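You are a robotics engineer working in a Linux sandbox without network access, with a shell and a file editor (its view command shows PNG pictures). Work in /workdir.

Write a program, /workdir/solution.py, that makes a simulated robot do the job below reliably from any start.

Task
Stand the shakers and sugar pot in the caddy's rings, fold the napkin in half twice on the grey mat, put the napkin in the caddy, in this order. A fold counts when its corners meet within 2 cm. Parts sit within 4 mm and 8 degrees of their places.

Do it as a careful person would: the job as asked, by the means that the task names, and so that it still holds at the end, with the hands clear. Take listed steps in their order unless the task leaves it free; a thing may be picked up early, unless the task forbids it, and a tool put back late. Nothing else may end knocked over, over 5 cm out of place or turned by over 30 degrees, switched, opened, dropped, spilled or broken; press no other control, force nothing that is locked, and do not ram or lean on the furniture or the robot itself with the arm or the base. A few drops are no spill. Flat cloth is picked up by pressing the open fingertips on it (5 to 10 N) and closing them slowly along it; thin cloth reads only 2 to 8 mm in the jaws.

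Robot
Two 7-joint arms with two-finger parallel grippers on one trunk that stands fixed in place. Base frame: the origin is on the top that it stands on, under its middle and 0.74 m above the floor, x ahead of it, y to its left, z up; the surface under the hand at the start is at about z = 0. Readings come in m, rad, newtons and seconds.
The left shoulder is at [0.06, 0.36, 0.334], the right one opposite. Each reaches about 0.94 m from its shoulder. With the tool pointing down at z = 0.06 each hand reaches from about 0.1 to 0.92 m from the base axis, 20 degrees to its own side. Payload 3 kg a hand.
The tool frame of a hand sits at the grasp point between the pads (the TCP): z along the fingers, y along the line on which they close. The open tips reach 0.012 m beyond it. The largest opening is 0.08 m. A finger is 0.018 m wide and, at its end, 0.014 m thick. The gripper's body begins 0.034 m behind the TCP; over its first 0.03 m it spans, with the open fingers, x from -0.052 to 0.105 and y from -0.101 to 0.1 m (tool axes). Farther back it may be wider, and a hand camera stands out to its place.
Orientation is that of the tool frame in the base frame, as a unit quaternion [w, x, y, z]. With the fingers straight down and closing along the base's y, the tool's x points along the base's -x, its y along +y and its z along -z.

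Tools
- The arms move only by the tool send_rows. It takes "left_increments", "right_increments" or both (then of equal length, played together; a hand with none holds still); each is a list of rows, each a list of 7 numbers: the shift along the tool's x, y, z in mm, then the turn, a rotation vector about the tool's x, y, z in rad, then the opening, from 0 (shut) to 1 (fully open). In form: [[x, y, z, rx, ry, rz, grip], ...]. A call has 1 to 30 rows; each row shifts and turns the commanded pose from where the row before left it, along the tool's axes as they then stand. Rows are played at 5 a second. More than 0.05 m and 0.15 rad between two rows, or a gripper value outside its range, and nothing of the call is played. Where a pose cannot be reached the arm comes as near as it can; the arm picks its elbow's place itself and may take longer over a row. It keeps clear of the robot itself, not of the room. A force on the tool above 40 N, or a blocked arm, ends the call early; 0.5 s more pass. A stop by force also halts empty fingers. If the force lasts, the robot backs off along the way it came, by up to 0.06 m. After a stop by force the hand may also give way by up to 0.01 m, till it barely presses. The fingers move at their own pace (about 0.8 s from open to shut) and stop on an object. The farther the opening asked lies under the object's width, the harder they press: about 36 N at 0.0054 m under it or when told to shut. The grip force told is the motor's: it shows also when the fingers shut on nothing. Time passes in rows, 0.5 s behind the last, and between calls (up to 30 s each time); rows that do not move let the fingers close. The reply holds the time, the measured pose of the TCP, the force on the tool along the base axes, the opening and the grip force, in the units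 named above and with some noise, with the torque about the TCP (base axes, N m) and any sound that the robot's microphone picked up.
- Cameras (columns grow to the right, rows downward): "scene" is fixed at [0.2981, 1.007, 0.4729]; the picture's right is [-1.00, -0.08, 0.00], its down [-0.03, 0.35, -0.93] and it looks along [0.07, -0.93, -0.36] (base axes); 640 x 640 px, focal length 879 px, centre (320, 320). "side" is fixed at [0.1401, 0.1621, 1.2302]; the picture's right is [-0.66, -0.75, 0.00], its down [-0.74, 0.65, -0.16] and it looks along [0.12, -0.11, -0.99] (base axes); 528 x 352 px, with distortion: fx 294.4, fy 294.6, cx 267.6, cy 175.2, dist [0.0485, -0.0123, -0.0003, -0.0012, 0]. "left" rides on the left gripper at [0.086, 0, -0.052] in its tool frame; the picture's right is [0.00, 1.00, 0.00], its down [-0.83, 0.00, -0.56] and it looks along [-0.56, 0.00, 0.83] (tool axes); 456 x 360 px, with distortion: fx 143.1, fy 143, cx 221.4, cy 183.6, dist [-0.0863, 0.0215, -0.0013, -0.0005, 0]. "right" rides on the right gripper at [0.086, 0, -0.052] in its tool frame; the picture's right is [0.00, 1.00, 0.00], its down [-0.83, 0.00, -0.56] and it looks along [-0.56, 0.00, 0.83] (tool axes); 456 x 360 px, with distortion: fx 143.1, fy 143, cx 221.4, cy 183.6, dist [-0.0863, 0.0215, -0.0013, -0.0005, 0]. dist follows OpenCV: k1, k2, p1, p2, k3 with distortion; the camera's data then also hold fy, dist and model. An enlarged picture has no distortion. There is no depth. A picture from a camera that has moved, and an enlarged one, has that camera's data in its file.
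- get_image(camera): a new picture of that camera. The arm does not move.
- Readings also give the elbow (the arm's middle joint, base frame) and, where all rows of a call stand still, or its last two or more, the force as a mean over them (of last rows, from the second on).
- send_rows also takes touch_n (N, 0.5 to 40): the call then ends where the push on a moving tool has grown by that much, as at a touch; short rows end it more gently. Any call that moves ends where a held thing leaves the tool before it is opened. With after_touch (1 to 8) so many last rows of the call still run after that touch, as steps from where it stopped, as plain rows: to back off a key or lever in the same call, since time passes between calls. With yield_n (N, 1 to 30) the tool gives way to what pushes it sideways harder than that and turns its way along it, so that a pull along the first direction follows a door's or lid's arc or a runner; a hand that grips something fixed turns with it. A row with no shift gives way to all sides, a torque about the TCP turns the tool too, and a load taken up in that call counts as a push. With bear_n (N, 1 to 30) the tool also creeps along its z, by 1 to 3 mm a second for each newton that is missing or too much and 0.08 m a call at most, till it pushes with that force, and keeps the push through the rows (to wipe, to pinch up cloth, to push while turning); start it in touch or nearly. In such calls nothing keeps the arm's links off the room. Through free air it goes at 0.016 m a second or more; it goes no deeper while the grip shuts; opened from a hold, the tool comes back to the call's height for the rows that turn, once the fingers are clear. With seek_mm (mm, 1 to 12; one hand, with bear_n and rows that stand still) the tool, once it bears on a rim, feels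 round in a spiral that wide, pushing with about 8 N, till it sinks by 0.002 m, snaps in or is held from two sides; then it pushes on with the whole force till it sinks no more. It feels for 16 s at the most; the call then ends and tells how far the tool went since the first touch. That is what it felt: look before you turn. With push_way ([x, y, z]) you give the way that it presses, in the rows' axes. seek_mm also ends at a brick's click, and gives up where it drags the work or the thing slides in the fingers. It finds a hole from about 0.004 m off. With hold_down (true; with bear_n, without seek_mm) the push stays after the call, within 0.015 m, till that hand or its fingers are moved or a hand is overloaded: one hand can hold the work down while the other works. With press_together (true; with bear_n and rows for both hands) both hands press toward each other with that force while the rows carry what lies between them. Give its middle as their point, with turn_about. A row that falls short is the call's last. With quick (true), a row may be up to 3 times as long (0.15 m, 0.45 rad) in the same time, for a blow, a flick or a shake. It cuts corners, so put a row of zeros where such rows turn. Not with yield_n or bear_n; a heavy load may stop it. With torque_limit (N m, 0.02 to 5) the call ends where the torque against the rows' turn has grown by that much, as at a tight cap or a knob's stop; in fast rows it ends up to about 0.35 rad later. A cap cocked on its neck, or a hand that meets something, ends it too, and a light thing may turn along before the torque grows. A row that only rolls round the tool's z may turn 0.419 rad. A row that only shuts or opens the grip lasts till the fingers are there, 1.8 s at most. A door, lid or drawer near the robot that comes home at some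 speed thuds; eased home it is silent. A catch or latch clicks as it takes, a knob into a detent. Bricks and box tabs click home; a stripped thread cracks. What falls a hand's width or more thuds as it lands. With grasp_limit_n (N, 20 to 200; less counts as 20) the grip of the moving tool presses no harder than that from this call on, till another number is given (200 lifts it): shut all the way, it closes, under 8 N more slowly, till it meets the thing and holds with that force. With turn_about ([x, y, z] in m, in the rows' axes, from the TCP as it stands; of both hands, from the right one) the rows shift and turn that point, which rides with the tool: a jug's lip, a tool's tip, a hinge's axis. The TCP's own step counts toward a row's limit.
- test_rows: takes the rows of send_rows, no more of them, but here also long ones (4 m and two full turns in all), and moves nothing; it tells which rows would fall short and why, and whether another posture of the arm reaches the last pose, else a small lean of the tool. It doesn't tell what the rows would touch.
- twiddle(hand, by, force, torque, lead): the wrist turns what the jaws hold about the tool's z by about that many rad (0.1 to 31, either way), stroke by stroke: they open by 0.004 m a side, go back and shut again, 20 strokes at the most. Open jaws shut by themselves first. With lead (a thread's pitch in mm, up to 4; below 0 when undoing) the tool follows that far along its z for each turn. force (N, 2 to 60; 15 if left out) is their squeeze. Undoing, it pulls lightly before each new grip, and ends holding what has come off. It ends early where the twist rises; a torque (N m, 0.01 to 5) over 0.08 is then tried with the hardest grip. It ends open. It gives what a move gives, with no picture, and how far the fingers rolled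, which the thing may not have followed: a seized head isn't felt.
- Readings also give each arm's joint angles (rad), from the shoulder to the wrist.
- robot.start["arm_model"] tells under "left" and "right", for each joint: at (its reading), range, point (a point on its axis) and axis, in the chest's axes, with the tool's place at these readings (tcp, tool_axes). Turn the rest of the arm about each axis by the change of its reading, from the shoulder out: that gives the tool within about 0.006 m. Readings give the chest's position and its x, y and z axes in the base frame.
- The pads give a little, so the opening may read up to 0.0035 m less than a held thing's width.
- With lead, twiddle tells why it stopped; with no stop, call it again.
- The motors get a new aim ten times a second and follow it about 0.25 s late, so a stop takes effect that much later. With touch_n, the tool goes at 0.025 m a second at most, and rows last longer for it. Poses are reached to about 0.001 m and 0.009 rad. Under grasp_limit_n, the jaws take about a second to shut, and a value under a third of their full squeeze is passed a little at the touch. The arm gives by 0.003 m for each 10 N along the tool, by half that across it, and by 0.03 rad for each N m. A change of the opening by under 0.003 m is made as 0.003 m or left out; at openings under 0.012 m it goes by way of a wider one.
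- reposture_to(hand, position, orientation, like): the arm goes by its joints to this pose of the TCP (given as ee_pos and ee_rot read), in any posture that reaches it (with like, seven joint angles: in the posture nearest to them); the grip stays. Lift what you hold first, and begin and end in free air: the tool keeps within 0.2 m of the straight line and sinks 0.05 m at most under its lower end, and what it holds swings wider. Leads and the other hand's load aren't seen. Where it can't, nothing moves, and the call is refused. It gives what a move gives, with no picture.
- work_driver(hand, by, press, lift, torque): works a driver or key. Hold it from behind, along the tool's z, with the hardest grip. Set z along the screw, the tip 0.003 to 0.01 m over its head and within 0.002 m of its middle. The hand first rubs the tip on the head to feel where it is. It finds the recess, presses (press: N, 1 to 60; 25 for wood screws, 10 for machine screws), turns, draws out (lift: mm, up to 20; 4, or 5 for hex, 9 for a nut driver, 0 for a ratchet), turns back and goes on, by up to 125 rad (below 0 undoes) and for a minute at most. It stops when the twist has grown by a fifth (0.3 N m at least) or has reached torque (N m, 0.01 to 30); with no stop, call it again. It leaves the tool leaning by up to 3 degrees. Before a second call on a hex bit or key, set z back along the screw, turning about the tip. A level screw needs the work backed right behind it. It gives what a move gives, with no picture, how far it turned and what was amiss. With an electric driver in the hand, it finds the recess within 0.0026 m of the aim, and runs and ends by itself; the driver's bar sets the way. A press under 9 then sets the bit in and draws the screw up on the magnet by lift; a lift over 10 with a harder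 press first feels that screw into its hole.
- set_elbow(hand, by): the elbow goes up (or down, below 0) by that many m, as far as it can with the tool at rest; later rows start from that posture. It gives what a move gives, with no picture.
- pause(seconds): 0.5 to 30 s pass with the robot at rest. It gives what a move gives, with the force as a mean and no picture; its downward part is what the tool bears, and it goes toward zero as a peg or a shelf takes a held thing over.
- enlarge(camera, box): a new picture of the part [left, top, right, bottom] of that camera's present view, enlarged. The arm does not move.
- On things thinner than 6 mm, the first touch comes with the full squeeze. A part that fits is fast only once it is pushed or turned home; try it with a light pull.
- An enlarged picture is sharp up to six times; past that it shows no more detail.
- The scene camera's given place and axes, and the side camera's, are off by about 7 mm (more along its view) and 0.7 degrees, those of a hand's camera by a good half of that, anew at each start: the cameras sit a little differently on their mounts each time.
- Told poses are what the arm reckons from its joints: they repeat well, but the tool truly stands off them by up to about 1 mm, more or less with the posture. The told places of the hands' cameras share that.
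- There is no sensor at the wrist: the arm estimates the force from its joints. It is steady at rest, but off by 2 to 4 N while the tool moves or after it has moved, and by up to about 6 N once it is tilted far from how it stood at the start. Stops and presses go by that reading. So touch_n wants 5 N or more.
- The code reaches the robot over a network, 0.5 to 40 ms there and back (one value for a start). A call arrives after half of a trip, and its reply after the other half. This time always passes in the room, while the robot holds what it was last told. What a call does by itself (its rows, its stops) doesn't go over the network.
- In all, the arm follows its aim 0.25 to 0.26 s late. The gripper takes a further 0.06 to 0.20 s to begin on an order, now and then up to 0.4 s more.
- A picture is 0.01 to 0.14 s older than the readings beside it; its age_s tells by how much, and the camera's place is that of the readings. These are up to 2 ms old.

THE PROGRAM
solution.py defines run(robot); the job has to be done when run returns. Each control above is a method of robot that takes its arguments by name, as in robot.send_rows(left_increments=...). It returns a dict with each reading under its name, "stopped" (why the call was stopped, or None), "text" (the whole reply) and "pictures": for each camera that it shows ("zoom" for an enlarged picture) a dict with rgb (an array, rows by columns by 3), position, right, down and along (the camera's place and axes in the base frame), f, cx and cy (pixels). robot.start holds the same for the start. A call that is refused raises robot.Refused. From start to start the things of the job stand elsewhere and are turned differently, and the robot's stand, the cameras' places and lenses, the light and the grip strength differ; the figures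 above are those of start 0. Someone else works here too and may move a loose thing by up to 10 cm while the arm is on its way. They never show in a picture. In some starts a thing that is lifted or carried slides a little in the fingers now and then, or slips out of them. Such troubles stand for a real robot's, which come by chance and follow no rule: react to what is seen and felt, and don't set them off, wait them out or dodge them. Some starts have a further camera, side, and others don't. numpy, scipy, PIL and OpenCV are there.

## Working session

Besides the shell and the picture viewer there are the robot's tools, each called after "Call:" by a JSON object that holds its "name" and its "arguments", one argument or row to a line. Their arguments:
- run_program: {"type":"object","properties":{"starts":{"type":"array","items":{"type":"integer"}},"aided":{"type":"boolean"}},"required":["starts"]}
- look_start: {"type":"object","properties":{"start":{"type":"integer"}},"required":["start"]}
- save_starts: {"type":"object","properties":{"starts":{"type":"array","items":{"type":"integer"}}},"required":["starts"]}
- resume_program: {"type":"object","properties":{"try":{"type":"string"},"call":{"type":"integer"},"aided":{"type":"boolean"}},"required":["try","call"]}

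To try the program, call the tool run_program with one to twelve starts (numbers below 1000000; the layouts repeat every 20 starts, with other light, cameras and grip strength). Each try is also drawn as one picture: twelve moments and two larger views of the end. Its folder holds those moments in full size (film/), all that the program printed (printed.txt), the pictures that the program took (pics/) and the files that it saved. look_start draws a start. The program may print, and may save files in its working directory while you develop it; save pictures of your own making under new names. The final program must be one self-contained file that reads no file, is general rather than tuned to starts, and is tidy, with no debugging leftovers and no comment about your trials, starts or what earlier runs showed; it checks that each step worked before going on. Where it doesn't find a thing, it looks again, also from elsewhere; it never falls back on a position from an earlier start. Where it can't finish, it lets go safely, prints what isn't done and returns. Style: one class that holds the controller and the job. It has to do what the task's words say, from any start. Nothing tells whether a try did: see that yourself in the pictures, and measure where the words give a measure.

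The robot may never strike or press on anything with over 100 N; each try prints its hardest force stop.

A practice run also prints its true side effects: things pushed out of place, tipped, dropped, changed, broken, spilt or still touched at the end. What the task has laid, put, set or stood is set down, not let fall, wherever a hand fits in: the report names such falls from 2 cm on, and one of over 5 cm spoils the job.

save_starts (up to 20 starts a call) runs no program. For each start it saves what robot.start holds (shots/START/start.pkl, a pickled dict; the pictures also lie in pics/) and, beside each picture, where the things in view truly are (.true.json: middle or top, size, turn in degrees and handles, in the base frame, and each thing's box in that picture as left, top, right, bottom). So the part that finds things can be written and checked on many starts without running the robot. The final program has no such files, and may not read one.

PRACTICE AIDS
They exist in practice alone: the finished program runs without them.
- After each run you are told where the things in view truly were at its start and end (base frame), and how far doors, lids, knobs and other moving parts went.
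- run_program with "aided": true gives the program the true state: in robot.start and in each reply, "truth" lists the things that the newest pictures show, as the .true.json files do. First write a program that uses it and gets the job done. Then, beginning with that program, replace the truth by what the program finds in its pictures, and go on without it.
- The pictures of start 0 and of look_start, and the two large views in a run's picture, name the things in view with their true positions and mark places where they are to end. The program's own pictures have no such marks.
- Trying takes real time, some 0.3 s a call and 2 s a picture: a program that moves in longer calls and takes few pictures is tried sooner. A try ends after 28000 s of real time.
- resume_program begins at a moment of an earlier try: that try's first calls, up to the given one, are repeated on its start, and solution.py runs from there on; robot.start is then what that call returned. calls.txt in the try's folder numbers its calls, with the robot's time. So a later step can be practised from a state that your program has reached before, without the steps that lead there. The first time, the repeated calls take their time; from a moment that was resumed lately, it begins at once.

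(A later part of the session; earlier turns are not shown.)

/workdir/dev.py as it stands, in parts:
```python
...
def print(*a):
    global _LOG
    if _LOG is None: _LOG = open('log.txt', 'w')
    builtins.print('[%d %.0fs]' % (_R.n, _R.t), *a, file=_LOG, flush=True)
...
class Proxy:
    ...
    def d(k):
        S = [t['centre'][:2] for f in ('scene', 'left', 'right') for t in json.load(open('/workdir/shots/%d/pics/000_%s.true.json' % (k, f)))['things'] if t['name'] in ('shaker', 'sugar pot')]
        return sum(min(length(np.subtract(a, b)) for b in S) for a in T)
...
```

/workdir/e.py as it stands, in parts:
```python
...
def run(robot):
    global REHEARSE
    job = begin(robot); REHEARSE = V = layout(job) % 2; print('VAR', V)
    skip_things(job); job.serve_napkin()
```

```bash
cd /workdir && cat src/40_napkin.py src/45_hand.py; cat dev.py
```

```text
# ---------------------------------------------------------------- the napkin

def cloth_mask(view):
    """The pixels that have the napkin's yellow."""
    tint = tints(view, 0.7)
    return (tint[..., 1] > 0.42) & (tint[..., 0] < 0.1 + 0.2 * tint[..., 1])


def hide_caddy(view, mask, caddy):
    """A mask without the pixels that the caddy's rings and walls cover, or their mirror image in its floor."""
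    mask, side = np.uint8(mask), 2 * TRAY_HALF + 0.006
    boxes = [(*in_frame(caddy, (-0.145, 0.0)), caddy[2], 0.072, 0.212)]
    boxes += [(*caddy[:2] + (TRAY_HALF - TRAY_WALL / 2) * direction(angle), angle, TRAY_WALL + 0.006, side)
              for angle in caddy[2] + np.arange(4) * np.pi / 2]
    for box in boxes:
        corners = np.concatenate([at(rectangle(box), z) for z in (2 * CADDY_FLOOR - CADDY_TOP, CADDY_TOP)])
        cv2.fillConvexPoly(mask, cv2.convexHull(np.int32(project(view, corners).round().clip(-5000, 5000))), 0)
    return mask > 0


def outline_of(view, mask, z):
    """The rim of the largest patch of a mask, laid on a level plane: anticlockwise, a point to the millimetre."""
    patch = largest_blob(opened(closed(mask, 1), 1))
    if patch.sum() < 300:
        return None
    fine = cv2.resize(cv2.GaussianBlur(np.float32(patch), (0, 0), 0.7), None, fx=2, fy=2) > 0.5
    rim = max(cv2.findContours(np.uint8(fine), cv2.RETR_EXTERNAL, cv2.CHAIN_APPROX_NONE)[0], key=len)[:, 0]
    rim = on_plane(view, ndimage.gaussian_filter1d(rim / 2 - 0.25, 1.5, axis=0, mode="wrap"), z)
    rim = rim if cv2.contourArea(np.float32(rim), True) > 0 else rim[::-1]
    along = np.r_[0.0, np.cumsum(np.linalg.norm(np.diff(rim, axis=0), axis=1))]
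    return np.stack([np.interp(np.arange(0, along[-1], 0.001), along, axis) for axis in rim.T], 1)


def area_of(outline):
    return cv2.contourArea(np.float32(outline))


def corners_of(outline):
    """The outline's sharp points and blunt extremes, each with its inward direction and how like a corner it is."""
    def bend(span):
        ahead, behind = np.roll(outline, -span, 0) - outline, outline - np.roll(outline, span, 0)
        return wrap(np.arctan2(*ahead.T[::-1]) - np.arctan2(*behind.T[::-1]))

    def leg(index, way):
        points = outline[(index + way * np.arange(4, 26)) % len(outline)]
        return points.mean(0), unit(points[-6:].mean(0) - points[:6].mean(0))

    sharpness = bend(10) + bend(24)
    hull = cv2.convexHull(np.float32(outline))
    corners = []
    for index in np.flatnonzero((sharpness == ndimage.maximum_filter1d(sharpness, 50, mode="wrap")) & (sharpness > 1.3)):
        (a, ahead), (b, behind) = leg(index, 1), leg(index, -1)
        angle = np.arccos(np.clip(ahead @ behind, -1, 1))
        inward, point = unit(ahead + behind), outline[index]
        blunt = 0.01
        if 0.6 < angle < 2.4:
            meet = a + np.linalg.solve(np.array([ahead, -behind]).T, b - a)[0] * ahead
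            blunt = length(meet - point)
            point = meet if blunt < 0.004 else point
        sunk = max(0.0, cv2.pointPolygonTest(hull, tuple(point), True))
        flaws = np.array([(angle - np.pi / 2) / 0.6, (bend(45)[index] - np.pi / 2) / 0.9, blunt / 0.006, sunk / 0.02])
        if flaws @ flaws < 2.0:
            corners.append(Corner(point, inward, np.exp(-flaws @ flaws), index))
    for outward in direction(bounding_box(outline)[2] + np.array([1, 3, 5, 7]) * np.pi / 4):
        index = np.argmax(outline @ outward)
        if all(length(corner.point - outline[index]) > 0.035 for corner in corners):
            corners.append(Corner(outline[index], -outward, 0.0, index))
    return corners


def corner_toward(outline, outward):
    """Where the edges meet at the corner that lies farthest in a direction, whatever the tip itself does."""
    tip = np.argmax(outline @ outward)
    legs = [outline[(tip + way * np.arange(14, 60)) % len(outline)] for way in (1, -1)]
    ways = [unit(leg[-15:].mean(0) - leg[:15].mean(0)) for leg in legs]
    if abs(ways[0] @ ways[1]) > 0.6:
        return outline[tip]
    reach = np.linalg.solve(np.array([ways[0], -ways[1]]).T, legs[1].mean(0) - legs[0].mean(0))[0]
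    return legs[0].mean(0) + reach * ways[0]


def quadrangle(outline):
    """The corners of a folded napkin: near right, far right, far left, near left."""
    angle = bounding_box(outline)[2]
    return np.array([corner_toward(outline, direction(angle + k * np.pi / 4)) for k in (-3, -1, 1, 3)])


def sides_of(points):
    return np.linalg.norm(np.roll(points, -1, 0) - points, axis=1)


def is_flat(corners, share):
    """Whether the napkin lies open, with four good corners, two taut edges and little slack between these."""
    points = np.array([corner.point for corner in sorted(corners, key=lambda c: c.index) if corner.merit > 0.4])
    if share < 0.92 or len(points) != 4:
        return False
    slack = NAPKIN - sides_of(points).reshape(2, 2).min(0)
    return slack.min() < 0.02 and slack.max() < 0.04


def is_folded(outline, folds):
    """Whether an outline is that of the napkin folded in half once or twice, with its corners together."""
    corners = quadrangle(outline)
    excess = sides_of(corners) - NAPKIN * np.array([1 / folds, 0.5] * 2)
    print("shape", folds, (corners * 1000).round().astype(int).tolist(), (excess * 1000).round(), round(area_of(outline) / area_of(corners), 3))  #D
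    return -0.03 < excess.min() and excess.max() < 0.025 and abs(area_of(outline) / area_of(corners) - 1) < 0.1


def edge_offset(view, point, outward, z, reach=0.025):
    """How far beyond a point the cloth ends, over a finger's width; None if it doesn't end within reach."""
    out = np.arange(-reach, reach, 0.0005)
    band = point + out[:, None] * outward + np.linspace(-0.008, 0.008, 9)[:, None, None] * left_of(outward)
    cloth = sample(np.float32(cloth_mask(view)), project(view, at(band, z))) > 0.5
    ends = [out[np.flatnonzero(row)[-1]] for row in cloth if row.any() and not row[-1]]
    return float(np.median(ends)) if len(ends) > 4 else None


def shifted(grip, inward=0.0, along=0.0):
    return grip._replace(place=grip.place + inward * grip.inward + along * grip.along)


def moved(grips, shift):
    return {hand: grip._replace(place=grip.place + shift) for hand, grip in grips.items()}


def back_to_back(grips):
    """Grips close together, with the hands' backs facing and their wrists leant apart as far as they need."""
    pitch = np.interp(length(grips["right"].place - grips["left"].place), (0.1, 0.16), (0.36, 0.2))
    return {hand: grip._replace(rotation=pointing_down(heading(grip.along), -pitch - more))
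            for (hand, grip), more in zip(grips.items(), (0.02, -0.02))}


def far_edge_grips(corners):
    """Grips at the far edge of the halved napkin. Its left end, a loop that stands high, is told from the other corners."""
    left = corners[1] + corners[3] - corners[0]
    ends = (left + (corners[2] - left) * [0.4, 1.0], corners[1])
    along = unit(ends[1] - ends[0])
    inward = -left_of(along)
    return back_to_back({hand: Grip(end + way * margin * along + DOUBLE_FLAP * inward, inward, way * along, None,
                                    DOUBLE_FLAP, margin, DOUBLE_FLAP + RUN_UP)
                         for hand, end, way, margin in zip(HANDS, ends, (1, -1), DOUBLE_MARGINS)})


def spine_grip(corners):
    """A grip on all layers of the twice folded napkin, at its left edge and toward the second fold."""
    along = unit(corners[2] - corners[3])
    return Grip(corners[2:].mean(0) + SPINE_SHIFT * along - SPINE_FLAP * left_of(along), -left_of(along), along,
                pointing_down(heading(along)), SPINE_FLAP, NAPKIN / 4, SPINE_FLAP + RUN_UP)


def over_edge(grips, ends):
    """The same grips, moved so that the edge which they hold will end on a line between two points."""
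    along, (left, right) = unit(ends[1] - ends[0]), grips.values()
    span = min(length(right.place - left.place), length(ends[1] - ends[0]) - left.margin - right.margin)
    middle = np.mean(ends, 0) + (left.margin - right.margin) / 2 * along
    return {hand: grip._replace(place=middle + way * span / 2 * along + grip.flap * left_of(along),
                                inward=-left_of(along), along=-way * along,
                                rotation=Rotation.from_euler("z", heading(-way * along) - heading(grip.along)) * grip.rotation)
            for (hand, grip), way in zip(grips.items(), (-1, 1))}


def waypoint(grip, ahead, z, opening=0.0, tilt=0.0):
    """The hand some way inward of a grip, with its tips at a height and the inner one higher than the other by tilt."""
    height = TIP_HEIGHT + abs(grip.rotation.apply([0.008, 0.0, 0.0])[2]) + z
    lean = tilt / (max(opening, 0.02) + TIP_THICKNESS)
    return at(grip.place + ahead * grip.inward, height), leaning(grip.rotation, lean, -grip.inward), opening


def astride(grip, layers=1, part=1.0, z=0.0):
    """The waypoint with the inner fingertip pressed on the cloth, and the outer one a part of its gap away."""
    press, tilt = PINCHES[layers]
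    return waypoint(grip, -part * grip.gap / 2, z - press, part * grip.gap, tilt)


# ---------------------------------------------------------------- the hand's room

def hand_points(opening):
    """Points on the fingers, body, camera and wrist, in the tool frame."""
    def block(xs, ys, zs):
        return np.stack(np.meshgrid(xs, ys, zs), -1).reshape(-1, 3)

    across = np.linspace(-0.101, 0.101, 15)
    parts = [block((-0.009, 0.009), np.outer((-1, 1), (opening / 2, opening / 2 + thick)).ravel(), z)
             for z, thick in ((0.012, 0.014), (-0.011, 0.02), (-0.034, 0.028))]
    parts += [block((-0.02, 0.0, 0.02), across, -0.034), block((-0.032, 0.032), across, (-0.05, -0.08, -0.11)),
              block(-0.052, (-0.02, 0.02), (-0.05, -0.085)),
              block((0.05, 0.07, 0.088, 0.105), (-0.015, 0.015), (-0.047, -0.066))]
    parts += [circle(np.zeros(2), 0.05, z, 10)[0] for z in (-0.12, -0.17, -0.22, -0.27)]
    return np.concatenate(parts)


def clearance(points, posts, fence):
    """Least distance of some points from upright posts (x, y, radius, bottom, top) and from the plane x = fence."""
    posts = np.asarray(posts, float)[:, None]
    beside = np.linalg.norm(points[:, :2] - posts[..., :2], axis=2) - posts[..., 2]
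    above = np.maximum(points[:, 2] - posts[..., 4], posts[..., 3] - points[:, 2])
    return min(np.maximum(beside, above).min(), fence - points[:, 0].max())


def swept(points, poses):
    """Where points of the tool frame pass on the way through poses (position, rotation)."""
    passed = []
    for (a, first), (b, second) in zip(poses, poses[1:]):
        swing = (first.inv() * second).as_rotvec()
        for part in np.linspace(0, 1, 2 + int(length(b - a) / 0.015 + length(swing) / 0.15)):
            passed.append(a + part * (b - a) + (first * Rotation.from_rotvec(part * swing)).apply(points))
    return np.concatenate(passed)


def backed_off(position, rotation, distance=0.1):
    return position - rotation.apply(distance * UP)


def yaw_of(rotation):
    return heading(rotation.apply([-1.0, 0.0, 0.0]))


# ================= dev harness
import pickle, time, builtins, traceback, sys
np.set_printoptions(precision=4, suppress=True, linewidth=220)
_LOG = None
_R = None
def print(*a):
    global _LOG
    if _LOG is None: _LOG = open('log.txt', 'w')
    builtins.print('[%d %.0fs]' % (_R.n, _R.t), *a, file=_LOG, flush=True)
def say(*a): builtins.print(*a)
class Proxy:
    def __init__(s, robot):
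        global _R
        _R = s; s.r = robot; s.start = robot.start; s.Refused = robot.Refused; s.n = 0; s.t = 0; s.truth = robot.start.get('truth'); s.job = None
    def __getattr__(s, name):
        f = getattr(s.r, name)
        def call(**k):
            r = f(**k); s.n += 1; s.t = r.get('t', s.t)
            if r.get('truth'): s.truth = r['truth']
            if r.get('stopped') and 'limit' in r['stopped']: print('STOP', [(np.round(r[h+'_ft_force']).tolist(), np.round(r[h+'_ee_pos'],3).tolist(), r[h+'_grip_width'], np.round(r[h+'_joint angles'],2).tolist()) for h in HANDS if h in r['stopped']])
            if name != 'test_rows':
                extra = [l for l in r['text'].split('\n') if l and not l.startswith(('left_', 'right_', 'chest', 't:', 'left joints', 'right joints', 'stops so far', 'zoom', 'picture'))]
                if extra and name not in ('enlarge', 'get_image'): print('   >>', sys._getframe(2).f_code.co_name, ' | '.join(extra)[:230])
            elif 'fall short' in r['text']: print('   test', r['text'][:110])
            for cam, p in r.get('pictures', {}).items():
                j = s.job
                pickle.dump({**p, 'truth': r.get('truth'), 'hand': k.get('camera'), 'mount': j.mount.get(k.get('camera'), np.zeros(6)), 'mat': j.mat, 'caddy': j.caddy,
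                             'poses': {h: (j.position(h), j.rotation(h).as_matrix(), j.width(h)) for h in HANDS}}, open('p%03d.pkl' % s.n, 'wb'))
                print('   pic', k.get('camera'), sys._getframe(2).f_code.co_name, sys._getframe(1).f_code.co_name)
            return r
        return call
def begin(robot, state=None):
    """state: folder of an earlier try, when resuming"""
    P = Proxy(robot)
    if state:
        st = pickle.load(open(state + '/state.pkl', 'rb')); P.start = pickle.load(open(state + '/start.pkl', 'rb'))
    job = CaddyJob(P); P.job = job
    if state:
        job.__dict__.update(st); job.reading = P.pause(seconds=0.5)
        job.opening = {h: (job.width(h) if job.width(h) > 0.008 else 0.0) for h in HANDS}
    pickle.dump({k: v for k, v in P.start.items()}, open('start.pkl', 'wb'))
    return job
def keep(job):
    pickle.dump({k: v for k, v in job.__dict__.items() if k not in ('robot', 'reading', 'opening', 'lens')}, open('state.pkl', 'wb')); print('KEEP')
def guarded(f):
    def run(robot):
        try: f(robot)
        except Exception:
            print(traceback.format_exc()); say('EXC', traceback.format_exc().strip().split('\n')[-1][:110])
    return run
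def trueK(job, tag, look=True):
    T = _R.r.get_image(camera='side' if 'side' in _R.start['pictures'] else 'scene').get('truth') if look else _R.truth
    if look: _R.n += 1
    for t in T or []:
        if t['name'] == 'napkin':
            K = np.array(t['own_corners']); g = [round(length(K[i] - K[j]) * 1000) for i, j in ((0,1),(2,3),(0,3),(1,2),(0,2),(1,3))]
            print('K', tag, (K * 1000).round().astype(int).tolist(), 'open', t['lies_open'], 'top', t['top_z'], 'gaps', g); return K
def skip_things(job):
    job.find_workplace(); job.locate_caddy(); job.filled = {0, 1, 2}
def snap(job, point, half, cam='scene'):
    v = make_view(_R.start['pictures'][cam]); c = project(v, np.array(point, float)); r = v['f'] * half / length(point - v['eye'])
    size = np.array(v['rgb'].shape[1::-1]); box = np.r_[np.clip(c - r, 0, size - 20), np.clip(c + r, 20, size)]
    job.robot.enlarge(camera=cam, box=box.astype(int).tolist())
def between(job): return (job.position('left') + job.position('right')) / 2
def variant(first):
    import os
    return max(int(d[:3]) for d in os.listdir('/workdir/runs') if d[:3].isdigit() and os.path.exists('/workdir/runs/' + d + '/calls.txt')) + 1 - first
def layout(job):
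    import json
    T = [t['centre'][:2] for t in _R.start['truth'] if t['name'] in ('shaker', 'sugar pot')]
    def d(k):
        S = [t['centre'][:2] for f in ('scene', 'left', 'right') for t in json.load(open('/workdir/shots/%d/pics/000_%s.true.json' % (k, f)))['things'] if t['name'] in ('shaker', 'sugar pot')]
        return sum(min(length(np.subtract(a, b)) for b in S) for a in T)
    return min(range(20), key=d)
def both(job, tag, grips):
    for hand in grips: job.look(hand, job.position(hand)[:2], 0.06, 0.02)
    trueK(job, tag, False); print('tcp', [job.position(h).tolist() for h in HANDS])
def resumed(robot, folders):
    for f in folders:
        if any(abs(float(l.split()[1]) - robot.start['t']) < 0.06 for l in open('/workdir/runs/' + f + '/calls.txt') if l[0].isdigit() and 'enlarge' in l):
            st = pickle.load(open('/workdir/runs/' + f + '/start.pkl', 'rb'))
            if length(np.subtract(st['arm_model']['left']['point'][0], robot.start.get('arm_model', st['arm_model'])['left']['point'][0])) < 1e-6:
                job = begin(robot, '/workdir/runs/' + f); print('FROM', f); return job
```

```bash
cd /workdir && ls runs | tail -40 | tr '\n' ' '; ls runs/138_start* -d | head -1 | xargs ls | head -20; cat s12.py; cat tb.sh
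```

```text
137_start48 137_start49 137_start50 137_start51 138_start40 138_start41 138_start42 138_start43 138_start44 138_start45 138_start46 138_start47 138_start48 138_start49 138_start50 138_start51 139_start40 139_start41 139_start42 139_start43 139_start44 139_start45 139_start46 139_start47 139_start48 139_start49 139_start50 139_start51 140_start40 140_start41 140_start42 140_start43 140_start44 140_start45 140_start46 140_start47 140_start48 140_start49 140_start50 140_start51 calls.txt
film
film.png
log.txt
p003.pkl
p005.pkl
p007.pkl
p009.pkl
p013.pkl
p015.pkl
p018.pkl
p019.pkl
p021.pkl
p028.pkl
p036.pkl
p040.pkl
p041.pkl
p050.pkl
p051.pkl
p057.pkl
# s12.py runs: spread and B,C,D - A at every stage after fold 2
import sys,glob,re,ast,numpy as np
f=lambda v:'(%d %d %d)'%tuple(np.round(v))
for d in sorted(sum([glob.glob(f'/workdir/runs/{a}*') for a in sys.argv[1:] if a[0]!='-'],[]),key=lambda d:(d[:17],int(d.split('start')[1]))):
    L=open(d+'/log.txt').read().split('\n'); E=[]; s=d[23:]; tcp=None
    for l in L:
        m=re.search(r'K (\w+) (\[\[.*\]\])',l)
        if m: E.append((m.group(1),np.array(ast.literal_eval(m.group(2))),tcp))
        elif '] tcp ' in l: tcp=np.array(ast.literal_eval(l.split('tcp ')[1]))*1000
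        elif '] VAR' in l: s+=' '+re.sub(r'0\.0|[(), ]+',' ',l.split('VAR')[1]).replace('  ',' ').strip()+':'
        elif 'w pinch' in l: E.append(('w',ast.literal_eval(l.split('pinch ')[1]),0))
        elif 'Trouble' in l: E.append(('T',0,0))
    tags=[e[0] for e in E]; s+=' n%d'%tags.count('seen0')
    if 'seen1' in tags:
        i=len(tags)-1-tags[::-1].index('seen1'); h=max(j for j in range(i) if tags[j]=='held'); K,T=E[h][1:]
        B=np.argmin(np.linalg.norm(K-T[0],axis=1)); C=np.argmin(np.linalg.norm(K-T[1],axis=1)); A,D=sorted(set(range(4))-{B,C},key=lambda j:E[i][1][j,0])[:2]
        K=E[i][1]; s+=' F1 %d,%d'%(np.linalg.norm(K[B]-K[A]),np.linalg.norm(K[C]-K[D])); on=False
        for t,K,T in E[i+1:]:
            on=on or t=='seen2'
            if t=='T': s+=' T'
            if not on or t=='T': continue
            if t=='w': s+=' w%d'%(K[0]*1e4); continue
            sp=np.linalg.norm(K[:,None]-K,axis=2).max()
            if t=='seen2': s+=' |'+(''.join(f(K[j]-K[A]) for j in (B,C,D)) if '-s' not in sys.argv else '')+' %d'%sp
            elif '-i' in sys.argv: s+=' %s%d'%(t[0],sp)
    tr=[l.split('Trouble:')[1][:60] for l in L if 'Trouble' in l]
    print(s,*(['T%d'%len(tr),tr[-1]] if tr else []))
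cd /workdir; date; python3 s12.py $1; python3 s15.py $1 | cut -c1-20,49-79,108- | head -n -6; python3 s14.py $1 | tail -3;  for d in runs/$1*; do echo ${d:14} $(grep -m1 "shape 2" $d/log.txt | sed 's/.*\]\] //' | tr -s ' '); done | awk '{printf "%s | ", $0} NR%4==0{print ""}'
```

```bash
cd /workdir && for r in 135 136 137 138 139 140; do echo == $r; python3 s12.py $r; done 2>&1 | cut -c1-200
```

```text
== 135
40 n3 F1 12,10 |(-8 -6 0)(-11 -5 1)(-4 -4 13) 14 w34 |(-10 -2 0)(-11 -1 0)(-9 1 8) 12 T2  stopped in row 5 (right hand): the held thing left the tool
41 n3 F1 13,13 |(-9 -6 0)(-7 -2 9)(-3 -5 9) 11 w32 |(-18 3 1)(-20 12 6)(-19 14 7) 24 T3  stopped in row 4 (right hand): the held thing left the tool
42 n3 F1 11,16 |(-10 -3 0)(-8 -11 1)(2 -13 13) 20 w35 |(-12 -2 0)(-9 -11 0)(1 -15 12) 21
43 n0
44 n3 F1 12,13 |(-9 -8 1)(-4 -10 7)(6 -8 14) 19 w39 |(-9 -4 1)(-7 -5 5)(2 -1 11) 15
45 n3 F1 12,14 |(-8 -8 0)(-7 -13 1)(3 -11 15) 18 w42 |(-9 -4 0)(-10 -5 0)(-3 -3 13) 14 T2  stopped in row 5 (right hand): the held thing left the tool
46 n3 F1 15,16 |(-10 -8 0)(-3 -17 0)(6 -14 15) 22 w30 |(-12 -2 0)(-4 -10 0)(2 -3 14) 19 T1  the sugar pot wasn't caught
47 n4 F1 9,13 |(-1 10 0)(-16 -14 0)(-8 2 2) 28 w27 |(-3 20 0)(-18 -6 0)(-2 9 2) 30
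48 n3 F1 14,14 |(-7 -5 0)(-13 -7 1)(-4 -9 4) 14 w31 |(-17 12 0)(-23 8 0)(-15 12 10) 24
49 n3 F1 15,15 |(-9 -14 0)(4 -22 0)(112 160 4) 211 w38 |(-21 19 -3)(-7 5 -1)(86 193 9) 211
50 n3 F1 14,12 |(-9 -10 0)(0 -7 1)(-5 -10 5) 13 w50 |(-10 -2 0)(-1 2 2)(-6 -1 6) 10
53 n3 F1 11,16 |(-11 -3 0)(-10 -2 1)(-5 -3 10) 11 w28 |(-15 9 0)(-15 10 1)(-12 7 10) 18 T1  the sugar pot wasn't caught
== 136
40 n3 F1 11,14 |(-7 -5 0)(-8 -8 1)(0 -11 12) 16 w34 |(-12 7 0)(-13 3 1)(-9 -1 9) 13
41 n3 F1 12,16 |(-14 -2 0)(2 8 2)(14 -1 13) 30 w22 |(-14 0 -1)(-2 12 -3)(6 12 9) 25
42 n3 F1 13,23 |(-8 -10 1)(-2 -15 4)(-9 -6 10) 15 w32 |(-12 -3 0)(-7 -8 3)(-11 1 10) 14
43 n2 F1 13,19 |(-13 -3 0)(-5 -13 0)(2 -6 17) 22 w32 |(-15 1 0)(-6 -7 0)(0 1 16) 21
44 n3 F1 14,10 |(-7 -11 1)(-4 -18 7)(2 -12 6) 19 w44 |(-9 -5 0)(-8 -10 7)(-1 -3 6) 14
45 n3 F1 11,37 |(-10 -2 0)(6 -11 0)(0 8 11) 22 w28 |(-11 1 0)(7 -4 2)(-2 20 11) 27
46 n3 F1 13,12 |(-11 -6 0)(9 -18 0)(11 -21 17) 31 w32 |(-39 4 0)(-25 -11 0)(-17 -16 0) 39
47 n3 F1 13,18 |(-8 -6 1)(-7 -2 4)(4 -9 17) 20 w36 |(-10 -2 0)(-8 4 4)(-1 3 17) 19
48 n3 F1 13,11 |(-5 -11 1)(-3 -13 11)(6 -15 12) 20 w25 T |(-11 -2 0)(-13 8 9)(-5 10 9) 17 T1  stopped in row 5 (left hand): the force on the tool passed 
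49 n3 F1 13,15 |(-10 -5 0)(-13 -9 0)(-5 -3 12) 15 w32 |(-13 -2 0)(-17 -4 0)(-13 2 9) 17
50 n3 F1 12,16 |(-12 -6 0)(-17 3 0)(5 -5 16) 28 w28 T |(-24 16 0)(-29 25 1)(-38 41 6) 56 T1  stopped in row 3 (left hand): the force on the tool passed 
51 n4
== 137
40 0: n3 F1 13,18 |(-13 -3 0)(-14 -6 0)(-3 -7 10) 15 w31 |(-14 -2 0)(-13 -6 1)(-2 -11 10) 18
41 1: n3 F1 13,12 |(-11 -5 0)(-10 -6 1)(-6 -3 12) 13 w28 |(-15 4 0)(-14 -2 0)(-13 0 4) 15
42 0: n3 F1 12,14 |(-9 -8 0)(-6 -10 1)(4 -10 15) 19 w25 |(-11 1 1)(-7 0 2)(0 5 13) 16
43 1: n3 F1 15,11 |(-8 -12 1)(-4 -14 4)(5 -15 12) 19 w28 |(-14 3 0)(-11 3 1)(-5 3 8) 14
44 0: n3 F1 11,13 |(-6 -9 1)(-9 -6 1)(2 -9 14) 17 w28 |(-13 4 0)(-16 5 0)(-11 0 8) 16
45 1: n3 F1 12,14 |(-12 -8 0)(-9 -9 11)(8 -11 15) 25 w23 T |(-17 5 0)(-14 11 10)(11 12 17) 33 T1  stopped in row 4 (left hand): the force on the tool passed 
46 0: n3 F1 11,15 |(-7 -10 1)(-1 -12 1)(6 -12 9) 16 w47 |(-11 -4 0)(-12 3 0)(-9 2 7) 12
47 1: n2 F1 14,10 |(-8 -10 0)(-28 -13 4)(-18 -3 13) 31 w28 |(-13 1 7)(-40 16 0)(-35 26 1) 43
48 0: n3 F1 11,14 |(-9 -5 0)(-9 -8 1)(3 -14 13) 19 w36 |(-12 -2 0)(-14 -3 0)(-1 -5 12) 17
49 1: n2 F1 15,17 |(-11 -10 0)(-9 -17 0)(2 -8 15) 20 w32 |(-15 -2 0)(-14 -6 0)(-8 4 12) 16
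50 0: n3 F1 14,11 |(-14 -9 0)(-22 -2 2)(-12 -4 6) 22 w28 |(-16 -5 1)(-28 7 0)(-20 8 6) 28
51 1: n4 F1 11,28 |(-3 13 1)(12 -5 0)(-8 -4 17) 26 w34 |(-2 20 0)(2 3 1)(-19 10 11) 24
== 138
40 0: n4 F1 12,33 |(-7 12 0)(1 -15 13)(-22 9 9) 33 w34 |(-8 13 0)(-7 -13 13)(-17 3 2) 29
41 1: n3 F1 11,16 |(-16 -2 0)(-20 10 0)(-1 3 13) 24 w22 |(-19 0 2)(-31 8 -17)(-21 12 -3) 36
42 0: n3 F1 13,14 |(-11 -5 0)(-11 -6 1)(2 -7 13) 18 w25 |(-13 -3 0)(-12 -3 0)(-4 1 13) 16
43 1: n3 F1 13,18 |(-11 -7 0)(-6 -15 0)(1 -12 15) 19 w61 |(-15 -2 0)(-12 -5 0)(-12 -3 12) 17
44 0: n3 F1 12,13 |(-8 -7 0)(-7 -5 3)(5 -10 5) 14 w49 |(-13 2 1)(-11 4 3)(-4 6 6) 13
45 1: n3 F1 10,15 |(-8 -4 1)(-12 0 1)(-6 -8 8) 12 w28 |(-13 9 0)(-14 13 0)(-12 11 12) 20
46 0: n3 F1 12,15 |(-11 -4 0)(-7 -8 1)(-1 -8 13) 16 w30 |(-13 -3 0)(-8 -4 1)(-1 -1 14) 18
47 1: n3 F1 13,13 |(-8 -11 0)(-10 -10 0)(4 -16 11) 19 w46 |(-11 -3 0)(-14 -2 0)(-1 -6 8) 15
48 0: n3 F1 12,16 |(-11 -3 2)(-6 -4 4)(2 -9 12) 17 w31 |(-16 6 0)(-11 6 2)(1 6 9) 19
49 1: n3 F1 11,14 |(-10 -2 0)(-13 -6 0)(-6 -8 13) 16 w35 |(-12 -1 0)(-15 -4 0)(-13 -3 8) 15
50 0: n3 F1 13,14 |(-11 -5 0)(-13 -10 0)(-2 -12 14) 18 w31 |(-13 -4 0)(-16 -6 0)(-9 -3 11) 17
51 1: n3 F1 12,13 |(-6 -8 1)(-12 -15 5)(1 -14 15) 20 w32 |(-8 -4 1)(-16 -11 1)(-5 -13 14) 19
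== 139
40 0: n3 F1 14,18 |(-11 -8 0)(-11 -26 0)(57 15 5) 79 w28 |(-16 0 0)(-19 -17 0)(46 14 5) 72
41 1: n2 F1 12,12 |(-10 -7 1)(-8 -12 8)(2 -7 12) 16 w26 |(-13 2 0)(-11 -8 5)(-2 -6 8) 15
42 2: n6 F1 29,16 |(-8 19 5)(20 -10 -3)(24 -7 12) 41 w30 |(-12 22 3)(17 -1 0)(23 6 13) 39
43 3: n12 T2  stopped in row 18 (left hand): the arm was blocked (arm nea
44 0: n3 F1 15,15 |(-6 -14 0)(-8 -21 0)(0 -18 15) 23 w42 |(-13 -1 0)(-16 -4 0)(-11 -1 12) 16
45 1: n2 F1 12,16 |(-9 -6 0)(-14 -8 0)(-7 -1 15) 17 w32 |(-12 1 0)(-15 -1 0)(-13 5 12) 18
46 2: n2 F1 7,21 |(-3 -1 1)(-3 12 3)(10 -11 2) 26 w88 |(-10 7 1)(-15 27 1)(-1 3 4) 30
47 3: n12 T3  stopped in row 17 (right hand): the force on the tool passe
48 0: n3 F1 12,11 |(-10 -6 0)(-11 -9 0)(-3 -10 12) 15 w28 |(-14 2 0)(-17 2 0)(-15 7 11) 19
49 1: n3 F1 10,16 |(-4 10 0)(-20 -10 6)(-3 3 16) 26 w32 |(-5 13 0)(-22 -9 0)(-4 5 13) 27
50 2: n9 F1 33,18 |(3 -32 0)(-10 -49 0)(2 -42 11) 50 w31 T2  stopped in row 17 (right hand): the force on the tool passe
51 3: n5 F1 17,13 |(-5 -14 0)(-7 -14 10)(-5 -18 10) 21 w27 |(-19 8 0)(-18 6 10)(-17 1 10) 21 T2  stopped in row 1 (left hand): the arm was blocked (arm near
== 140
40 0: n2 F1 12,12 |(-8 -8 1)(-6 -4 2)(0 -7 13) 14 w28 |(-13 0 3)(-20 19 0)(-20 24 9) 32
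41 1: n3 F1 12,13 |(-8 -6 0)(-15 8 1)(-7 0 13) 17 w94 |(-14 0 3)(-27 19 0)(-25 12 10) 33
42 0: n3 F1 12,13 |(-11 -5 0)(-13 -4 1)(-4 -5 13) 15 w37 |(-13 -2 0)(-14 -1 0)(-9 0 10) 14
43 1: n5 F1 34,32 T T7  the napkin isn't where it was
44 0: n2 F1 12,14 |(-13 -7 0)(-17 -3 0)(-4 -2 11) 17 w31 |(-17 5 0)(-24 13 0)(-17 19 9) 27
45 1: n2 F1 13,15 |(-9 -11 0)(-12 -4 1)(-5 -5 11) 14 w59 |(-12 -1 0)(-17 5 0)(-9 7 12) 17
46 0: n3 F1 13,14 |(-9 -9 0)(-11 -9 1)(-4 -6 14) 15 w43 |(-12 -3 0)(-14 -3 0)(-10 2 10) 14
47 1: n3 F1 12,16 |(-8 -3 0)(-14 -4 1)(-4 -6 14) 16 w28 |(-16 17 0)(-24 18 0)(-22 18 12) 30
48 0: n3 F1 15,16 |(-15 -6 0)(-19 -5 0)(1 -1 12) 23 w28 |(-23 14 0)(-29 17 1)(-15 13 8) 33
49 1: n3 F1 17,15 |(-10 -13 0)(-12 -15 0)(-4 -10 13) 19 w38 |(-14 -4 0)(-16 -4 0)(-13 1 9) 16
50 0: n2 F1 9,26 |(-6 -5 1)(-20 4 0)(-6 -3 19) 24 w53 |(-10 4 1)(-24 14 0)(-16 10 19) 27
51 1: n3 F1 11,14 |(-13 -9 0)(-13 -9 11)(6 -9 12) 22 w28 |(-16 -3 0)(-21 6 8)(-8 7 12) 23
```

```bash
cd /workdir && cat > s30.py <<'EOF'
# s30.py runs: mat vs tray relative vectors
import sys,subprocess,re,numpy as np
def load(runs):
    out=[]
    for r in runs:
        for l in subprocess.run(['python3','s12.py',r],capture_output=True,text=True).stdout.split('\n'):
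            p=l.split('|')
            if len(p)<3: continue
            v=[np.array(re.findall(r'\((-?\d+) (-?\d+) (-?\d+)\)',q),float) for q in p[1:3]]
            w=re.search(r'w(\d+)',p[1]); f=re.search(r'F1 (\d+),(\d+)',p[0])
            if len(v[0])==3 and len(v[1])==3 and np.abs(v[0]).max()<40: out.append((r+'_'+p[0].split()[0],v[0],v[1],int(w.group(1))))
    return out
if __name__=='__main__':
    D=load(sys.argv[1:]); D=[d for d in D if d[1][0,1]<4]
    print(len(D))
    for name,f in (('B-A',lambda v:v[0]),('C-D',lambda v:v[1]-v[2]),('C-B',lambda v:v[1]-v[0]),('D-A',lambda v:v[2])):
        print(name,'mat y -> tray y')
        for y in range(-24,20,3):
            t=sorted(int(f(d[2])[1]) for d in D if y<=f(d[1])[1]<y+3)
            if t: print('  ',y,t)
EOF
python3 s30.py 131 132 133 135 136 137 138 139 140
```

```text
94
B-A mat y -> tray y
   -15 [-4, -1, 8]
   -12 [-5, -4, -3, -3, -2, -2, -2, -1, 0, 0, 1, 2, 3]
   -9 [-5, -4, -4, -4, -3, -3, -3, -3, -2, -2, -2, -1, -1, 0, 0, 1, 2, 2, 4, 5, 5, 6]
   -6 [-4, -3, -3, -3, -2, -2, -2, -2, -2, -2, -1, -1, -1, 0, 0, 0, 0, 1, 1, 2, 3, 3, 4, 4, 4, 5, 7, 7, 9, 11, 12, 14, 16]
   -3 [-2, -2, -2, -1, -1, 0, 0, 1, 1, 1, 2, 5, 5, 6, 7, 8, 9, 11, 12, 14, 15, 17]
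   0 [8]
C-D mat y -> tray y
   -21 [-24]
   -12 [-10]
   -9 [-15, -10, -9, -8, -6, -4]
   -6 [-7, -6, -6, -5, -3, -3, -2, 4]
   -3 [-7, -6, -5, -5, -4, -4, -3, -2, -2, -2, -2, -2, 2, 9]
   0 [-12, -7, -5, -5, -5, -4, -4, -3, -3, -3, -2, -2, -1, -1, -1, -1, -1, -1, 0, 0, 0, 0, 1, 2, 3, 3, 4, 4, 5, 7]
   3 [-5, -2, -2, 0, 0, 1, 1, 2, 2, 3, 4, 4, 5, 5, 5, 5, 7]
   6 [-16, -6, -4, 1, 2, 2, 2, 4, 4, 5, 6, 7]
   9 [0, 0]
   18 [13]
C-B mat y -> tray y
   -15 [-16, -15]
   -12 [-15, -8]
   -9 [-9, -8, -7, -7, -5, -5, -5, -4, -3, -3]
   -6 [-13, -10, -6, -6, -5, -4, -3, -3, -2, -2, -1, -1, 3]
   -3 [-6, -4, -4, -4, -4, -4, -2, -2, -1, -1, -1, -1, 0, 0, 0, 0, 0, 1, 2, 6, 7, 10, 15]
   0 [-2, 0, 1, 1, 1, 1, 1, 1, 2, 2, 3, 3, 3, 3, 9, 10, 11]
   3 [1, 3, 3, 4, 4, 4, 6, 6, 7, 8, 9, 10, 12, 16, 19]
   6 [-1, 6, 12]
   9 [9, 10, 10, 12]
   12 [8, 19, 20]
   15 [11]
D-A mat y -> tray y
   -21 [-16]
   -18 [-6, -1, 1]
   -15 [-15, -13, -5, -3, 3, 6, 10]
   -12 [-25, -12, -5, -3, -3, -3, -3, -1, -1, 0, 0, 1, 1, 2, 3, 5, 6, 7, 12, 15, 16, 17]
   -9 [-11, -10, -10, -6, -4, -3, -3, -1, -1, -1, -1, 0, 0, 1, 1, 1, 2, 3, 3, 4, 4, 5, 6, 7, 9, 11, 12, 12, 24]
   -6 [0, 1, 1, 1, 2, 5, 7, 7, 8, 8, 9, 14, 16, 18, 41]
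   -3 [-1, 0, 2, 5, 7, 10, 12, 13, 16, 19, 20, 26]
   0 [12, 15]
   3 [12]
   6 [10, 20]
```

```bash
cd /workdir && cat s28.py; python3 s28.py 137 138 140 | cut -c1-260; cat ov.py | head -40
```

```text
# s28.py runs: the tucked corner K2 from the slide to the drape
import sys,glob,re,ast,numpy as np
out=[]
for d in sorted(sum([glob.glob(f'/workdir/runs/{a}*') for a in sys.argv[1:]],[])):
    L=open(d+'/log.txt').read(); E=[(m.group(1),np.array(ast.literal_eval(m.group(2)))) for m in re.finditer(r'K (\w+) (\[\[.*\]\])',L)]
    tags=[t for t,K in E]
    if 'mid' not in tags: continue
    E=E[:tags.index('mid')+1]; n=lambda K:np.linalg.norm(K[1]-K[2])
    S=[K for t,K in E if t=='seen0']; H=[K for t,K in E if t=='hung']
    if len(S)<2: continue
    O=[np.array([[int(a),int(b)] for a,b in re.findall(r'\(\[(-?\d+), (-?\d+)\]',l)]) for l in re.findall(r'\] open 0.*',L)]
    c=O[1][np.argmin(np.linalg.norm(O[1]-[600,-440],axis=1))]
    out.append((n(E[-1][1]),'%-7s slide K12 %d K23 %d tip-K2 %s tip %s | %s | hung %s'%(d[14:].replace('start',''),n(S[1]),np.linalg.norm(S[1][2]-S[1][3]),c-S[1][2,:2],c,'%d'%n(S[2]) if len(S)>2 else '-',('%d %s'%(n(H[0]),H[0][2])) if H else '-')))
for v,s in sorted(out): print(int(v),s)
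252 140_43  slide K12 259 K23 309 tip-K2 [-154  467] tip [379  31] | 258 | hung 250 [548 -28  48]
275 137_51  slide K12 259 K23 314 tip-K2 [-157  468] tip [377  30] | 255 | hung 284 [558 -27  45]
301 137_47  slide K12 260 K23 321 tip-K2 [-146  461] tip [383  29] | - | hung 283 [554 -11  46]
301 140_50  slide K12 260 K23 328 tip-K2 [-149  465] tip [382  29] | - | hung 273 [552 -22  47]
302 137_43  slide K12 260 K23 315 tip-K2 [-144  463] tip [383  28] | 256 | hung 279 [553 -14  46]
307 138_40  slide K12 260 K23 324 tip-K2 [-147  463] tip [382  28] | 257 | hung 278 [553 -23  45]
333 138_43  slide K12 261 K23 313 tip-K2 [-146  463] tip [383  29] | 256 | hung 286 [560 -10  46]
333 138_42  slide K12 261 K23 317 tip-K2 [-147  459] tip [383  27] | 254 | hung 283 [557  -8  47]
333 137_49  slide K12 260 K23 317 tip-K2 [-149  462] tip [382  27] | - | hung 280 [551 -19  45]
334 137_46  slide K12 261 K23 314 tip-K2 [-145  462] tip [383  28] | 256 | hung 285 [558 -11  46]
334 138_46  slide K12 261 K23 307 tip-K2 [-144  464] tip [383  29] | 257 | hung 288 [560 -16  45]
334 138_51  slide K12 260 K23 313 tip-K2 [-152  462] tip [380  28] | 256 | hung 295 [571  -7  48]
334 137_42  slide K12 261 K23 313 tip-K2 [-145  460] tip [383  27] | 258 | hung 272 [546   1  47]
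334 137_44  slide K12 260 K23 320 tip-K2 [-150  459] tip [382  28] | 255 | hung 284 [556 -21  45]
334 138_49  slide K12 260 K23 317 tip-K2 [-148  464] tip [382  28] | 256 | hung 293 [564 -19  47]
334 138_50  slide K12 261 K23 314 tip-K2 [-149  464] tip [381  29] | 255 | hung 277 [552 -22  45]
334 140_42  slide K12 261 K23 313 tip-K2 [-145  460] tip [383  27] | 256 | hung 277 [551 -19  45]
334 140_44  slide K12 260 K23 316 tip-K2 [-148  463] tip [382  28] | - | hung 285 [558  -6  46]
334 140_40  slide K12 261 K23 315 tip-K2 [-150  462] tip [381  29] | - | hung 288 [561 -18  46]
334 140_45  slide K12 261 K23 325 tip-K2 [-147  462] tip [382  27] | - | hung 281 [554   0  47]
334 137_41  slide K12 261 K23 308 tip-K2 [-149  465] tip [382  31] | 257 | hung 278 [556 -17  45]
334 140_49  slide K12 244 K23 313 tip-K2 [-149  469] tip [380  31] | 258 | hung 285 [556 -19  45]
334 140_48  slide K12 260 K23 313 tip-K2 [-148  464] tip [382  29] | 256 | hung 300 [570 -23  50]
335 137_48  slide K12 261 K23 313 tip-K2 [-149  464] tip [381  29] | 256 | hung 299 [573 -25  51]
335 138_45  slide K12 261 K23 312 tip-K2 [-151  461] tip [381  27] | 255 | hung 280 [558 -10  47]
335 138_48  slide K12 260 K23 313 tip-K2 [-150  462] tip [381  29] | 255 | hung 280 [554 -16  48]
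335 137_40  slide K12 261 K23 312 tip-K2 [-149  462] tip [382  28] | 255 | hung 286 [559 -11  46]
335 138_47  slide K12 259 K23 309 tip-K2 [-153  470] tip [378  32] | 257 | hung 281 [557 -13  45]
335 140_41  slide K12 256 K23 309 tip-K2 [-155  472] tip [378  34] | 259 | hung 281 [556  -9  46]
335 140_47  slide K12 229 K23 307 tip-K2 [-155  468] tip [379  32] | 246 | hung 283 [556 -17  45]
336 138_41  slide K12 251 K23 313 tip-K2 [-149  466] tip [381  31] | 258 | hung 270 [547 -19  47]
336 138_44  slide K12 260 K23 313 tip-K2 [-149  463] tip [382  28] | 256 | hung 278 [550 -22  46]
336 137_50  slide K12 260 K23 310 tip-K2 [-146  464] tip [382  29] | 256 | hung 267 [553 -16  46]
336 137_45  slide K12 262 K23 313 tip-K2 [-150  460] tip [382  27] | 257 | hung 275 [551 -12  46]
336 140_51  slide K12 261 K23 312 tip-K2 [-150  460] tip [380  27] | 256 | hung 282 [557  -5  47]
336 140_46  slide K12 260 K23 313 tip-K2 [-144  461] tip [383  28] | 256 | hung 281 [556 -14  47]
from lib import *
import re
# ov.py cols cell tag[:k[:back]],.. runs : top-down views with contrast, grid every 50 mm
cols,cell=int(sys.argv[1]),float(sys.argv[2]); ims=[]
for run in sorted(sum([glob.glob('/workdir/runs/'+a) for a in sys.argv[4:]],[]),key=lambda d:(d[:17],int(d.split('start')[1]))):
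    run=run.split('/')[-1]; L=open(f'/workdir/runs/{run}/log.txt').read().split('\n')
    for spec in sys.argv[3].split(','):
        tag,k,back=(spec.split(':')+['-1','1'][len(spec.split(':'))-1:])
        idx=[i for i,l in enumerate(L) if 'K '+tag in l]
        if not idx: continue
        n=[int(re.match(r'\[(\d+)',l).group(1)) for l in L[:idx[int(k)]] if '   pic ' in l][-int(back)]
        v=P(run,n); m=cloth_mask(v); o=outline_of(v,m,0.004); lo,hi=o.min(0)-0.012,o.max(0)+0.012
        im=np.float32(top(v,lo,hi,cell,0.004)); g=np.log(im.mean(2)+5); M=np.float32(sample(np.float32(m),project(v,at(floor_grid(lo,hi,cell),0.004)))>.5)
        bl=cv2.GaussianBlur(g*M,(0,0),.012/cell)/(cv2.GaussianBlur(M,(0,0),.012/cell)+1e-6); im=np.uint8(np.clip(140+600*(g-bl),0,255)*M); im=np.dstack([im]*3)
        px=lambda p:(int(round((p[1]-lo[1])/cell)),int(round((p[0]-lo[0])/cell)))
        for t in v['picture'].get('truth') or []:
            if t['name']=='napkin':
                for j,p in enumerate(on_plane(v,project(v,np.array(t['own_corners'])),0.004)): cv2.circle(im,px(p),3,[(255,0,255),(255,0,0),(0,0,255),(0,200,0)][j],-1)
        for y in np.arange(-.6,.3,.05):
            for x in np.arange(.1,.7,.05): cv2.circle(im,px((x,y)),1,(0,255,255),-1)
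        cv2.putText(im,run[9:]+':%d'%n,(3,12),0,.45,(255,255,0)); ims.append(im)
save(ims,cols)
```

```bash
cd /workdir && python3 ov.py 4 0.0013 seen0:0,seen0:1,seen0:2,mid:0 '138_start40' '138_start43' '140_start43' && grep -h "K seen0\|K held\|K hung\|K mid" runs/138_start43/log.txt | cut -c1-150 | head -8
```

```text
[21 35s] K seen0 [[219, 187, 1], [190, 31, 1], [351, 22, 1], [353, 205, 1]] open 0.3 top 0.043 gaps [159, 183, 135, 161, 211, 238]
[28 49s] K seen0 [[264, -95, 3], [268, -421, 1], [529, -434, 1], [537, -121, 1]] open 0.81 top 0.032 gaps [326, 313, 274, 261, 430, 403]
[36 66s] K seen0 [[239, -58, 1], [269, -396, 1], [525, -383, 1], [578, -70, 1]] open 0.89 top 0.022 gaps [339, 317, 339, 256, 433, 449]
[44 77s] K held [[244, -83, 19], [267, -393, 1], [525, -381, 1], [571, -88, 16]] open 0.81 top 0.026 gaps [311, 297, 327, 258, 410, 431]
[47 82s] K hung [[251, -26, 355], [275, -40, 52], [560, -10, 46], [582, -15, 366]] open 0.09 top 0.372 gaps [304, 321, 331, 287, 437, 440]
[51 90s] K mid [[251, -82, 110], [265, -283, 1], [598, -283, 1], [579, -74, 113]] open 0.62 top 0.122 gaps [229, 238, 328, 333, 416, 393]
[85 169s] K held [[257, -292, 7], [266, -285, 1], [564, -269, 12], [551, -274, 42]] open 0.46 top 0.042 gaps [13, 33, 297, 299, 308, 288]
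[87 175s] K mid [[413, -297, 7], [422, -290, 1], [566, -273, 114], [547, -272, 142]] open 0.3 top 0.142 gaps [13, 34, 192, 184, 188, 189]
```

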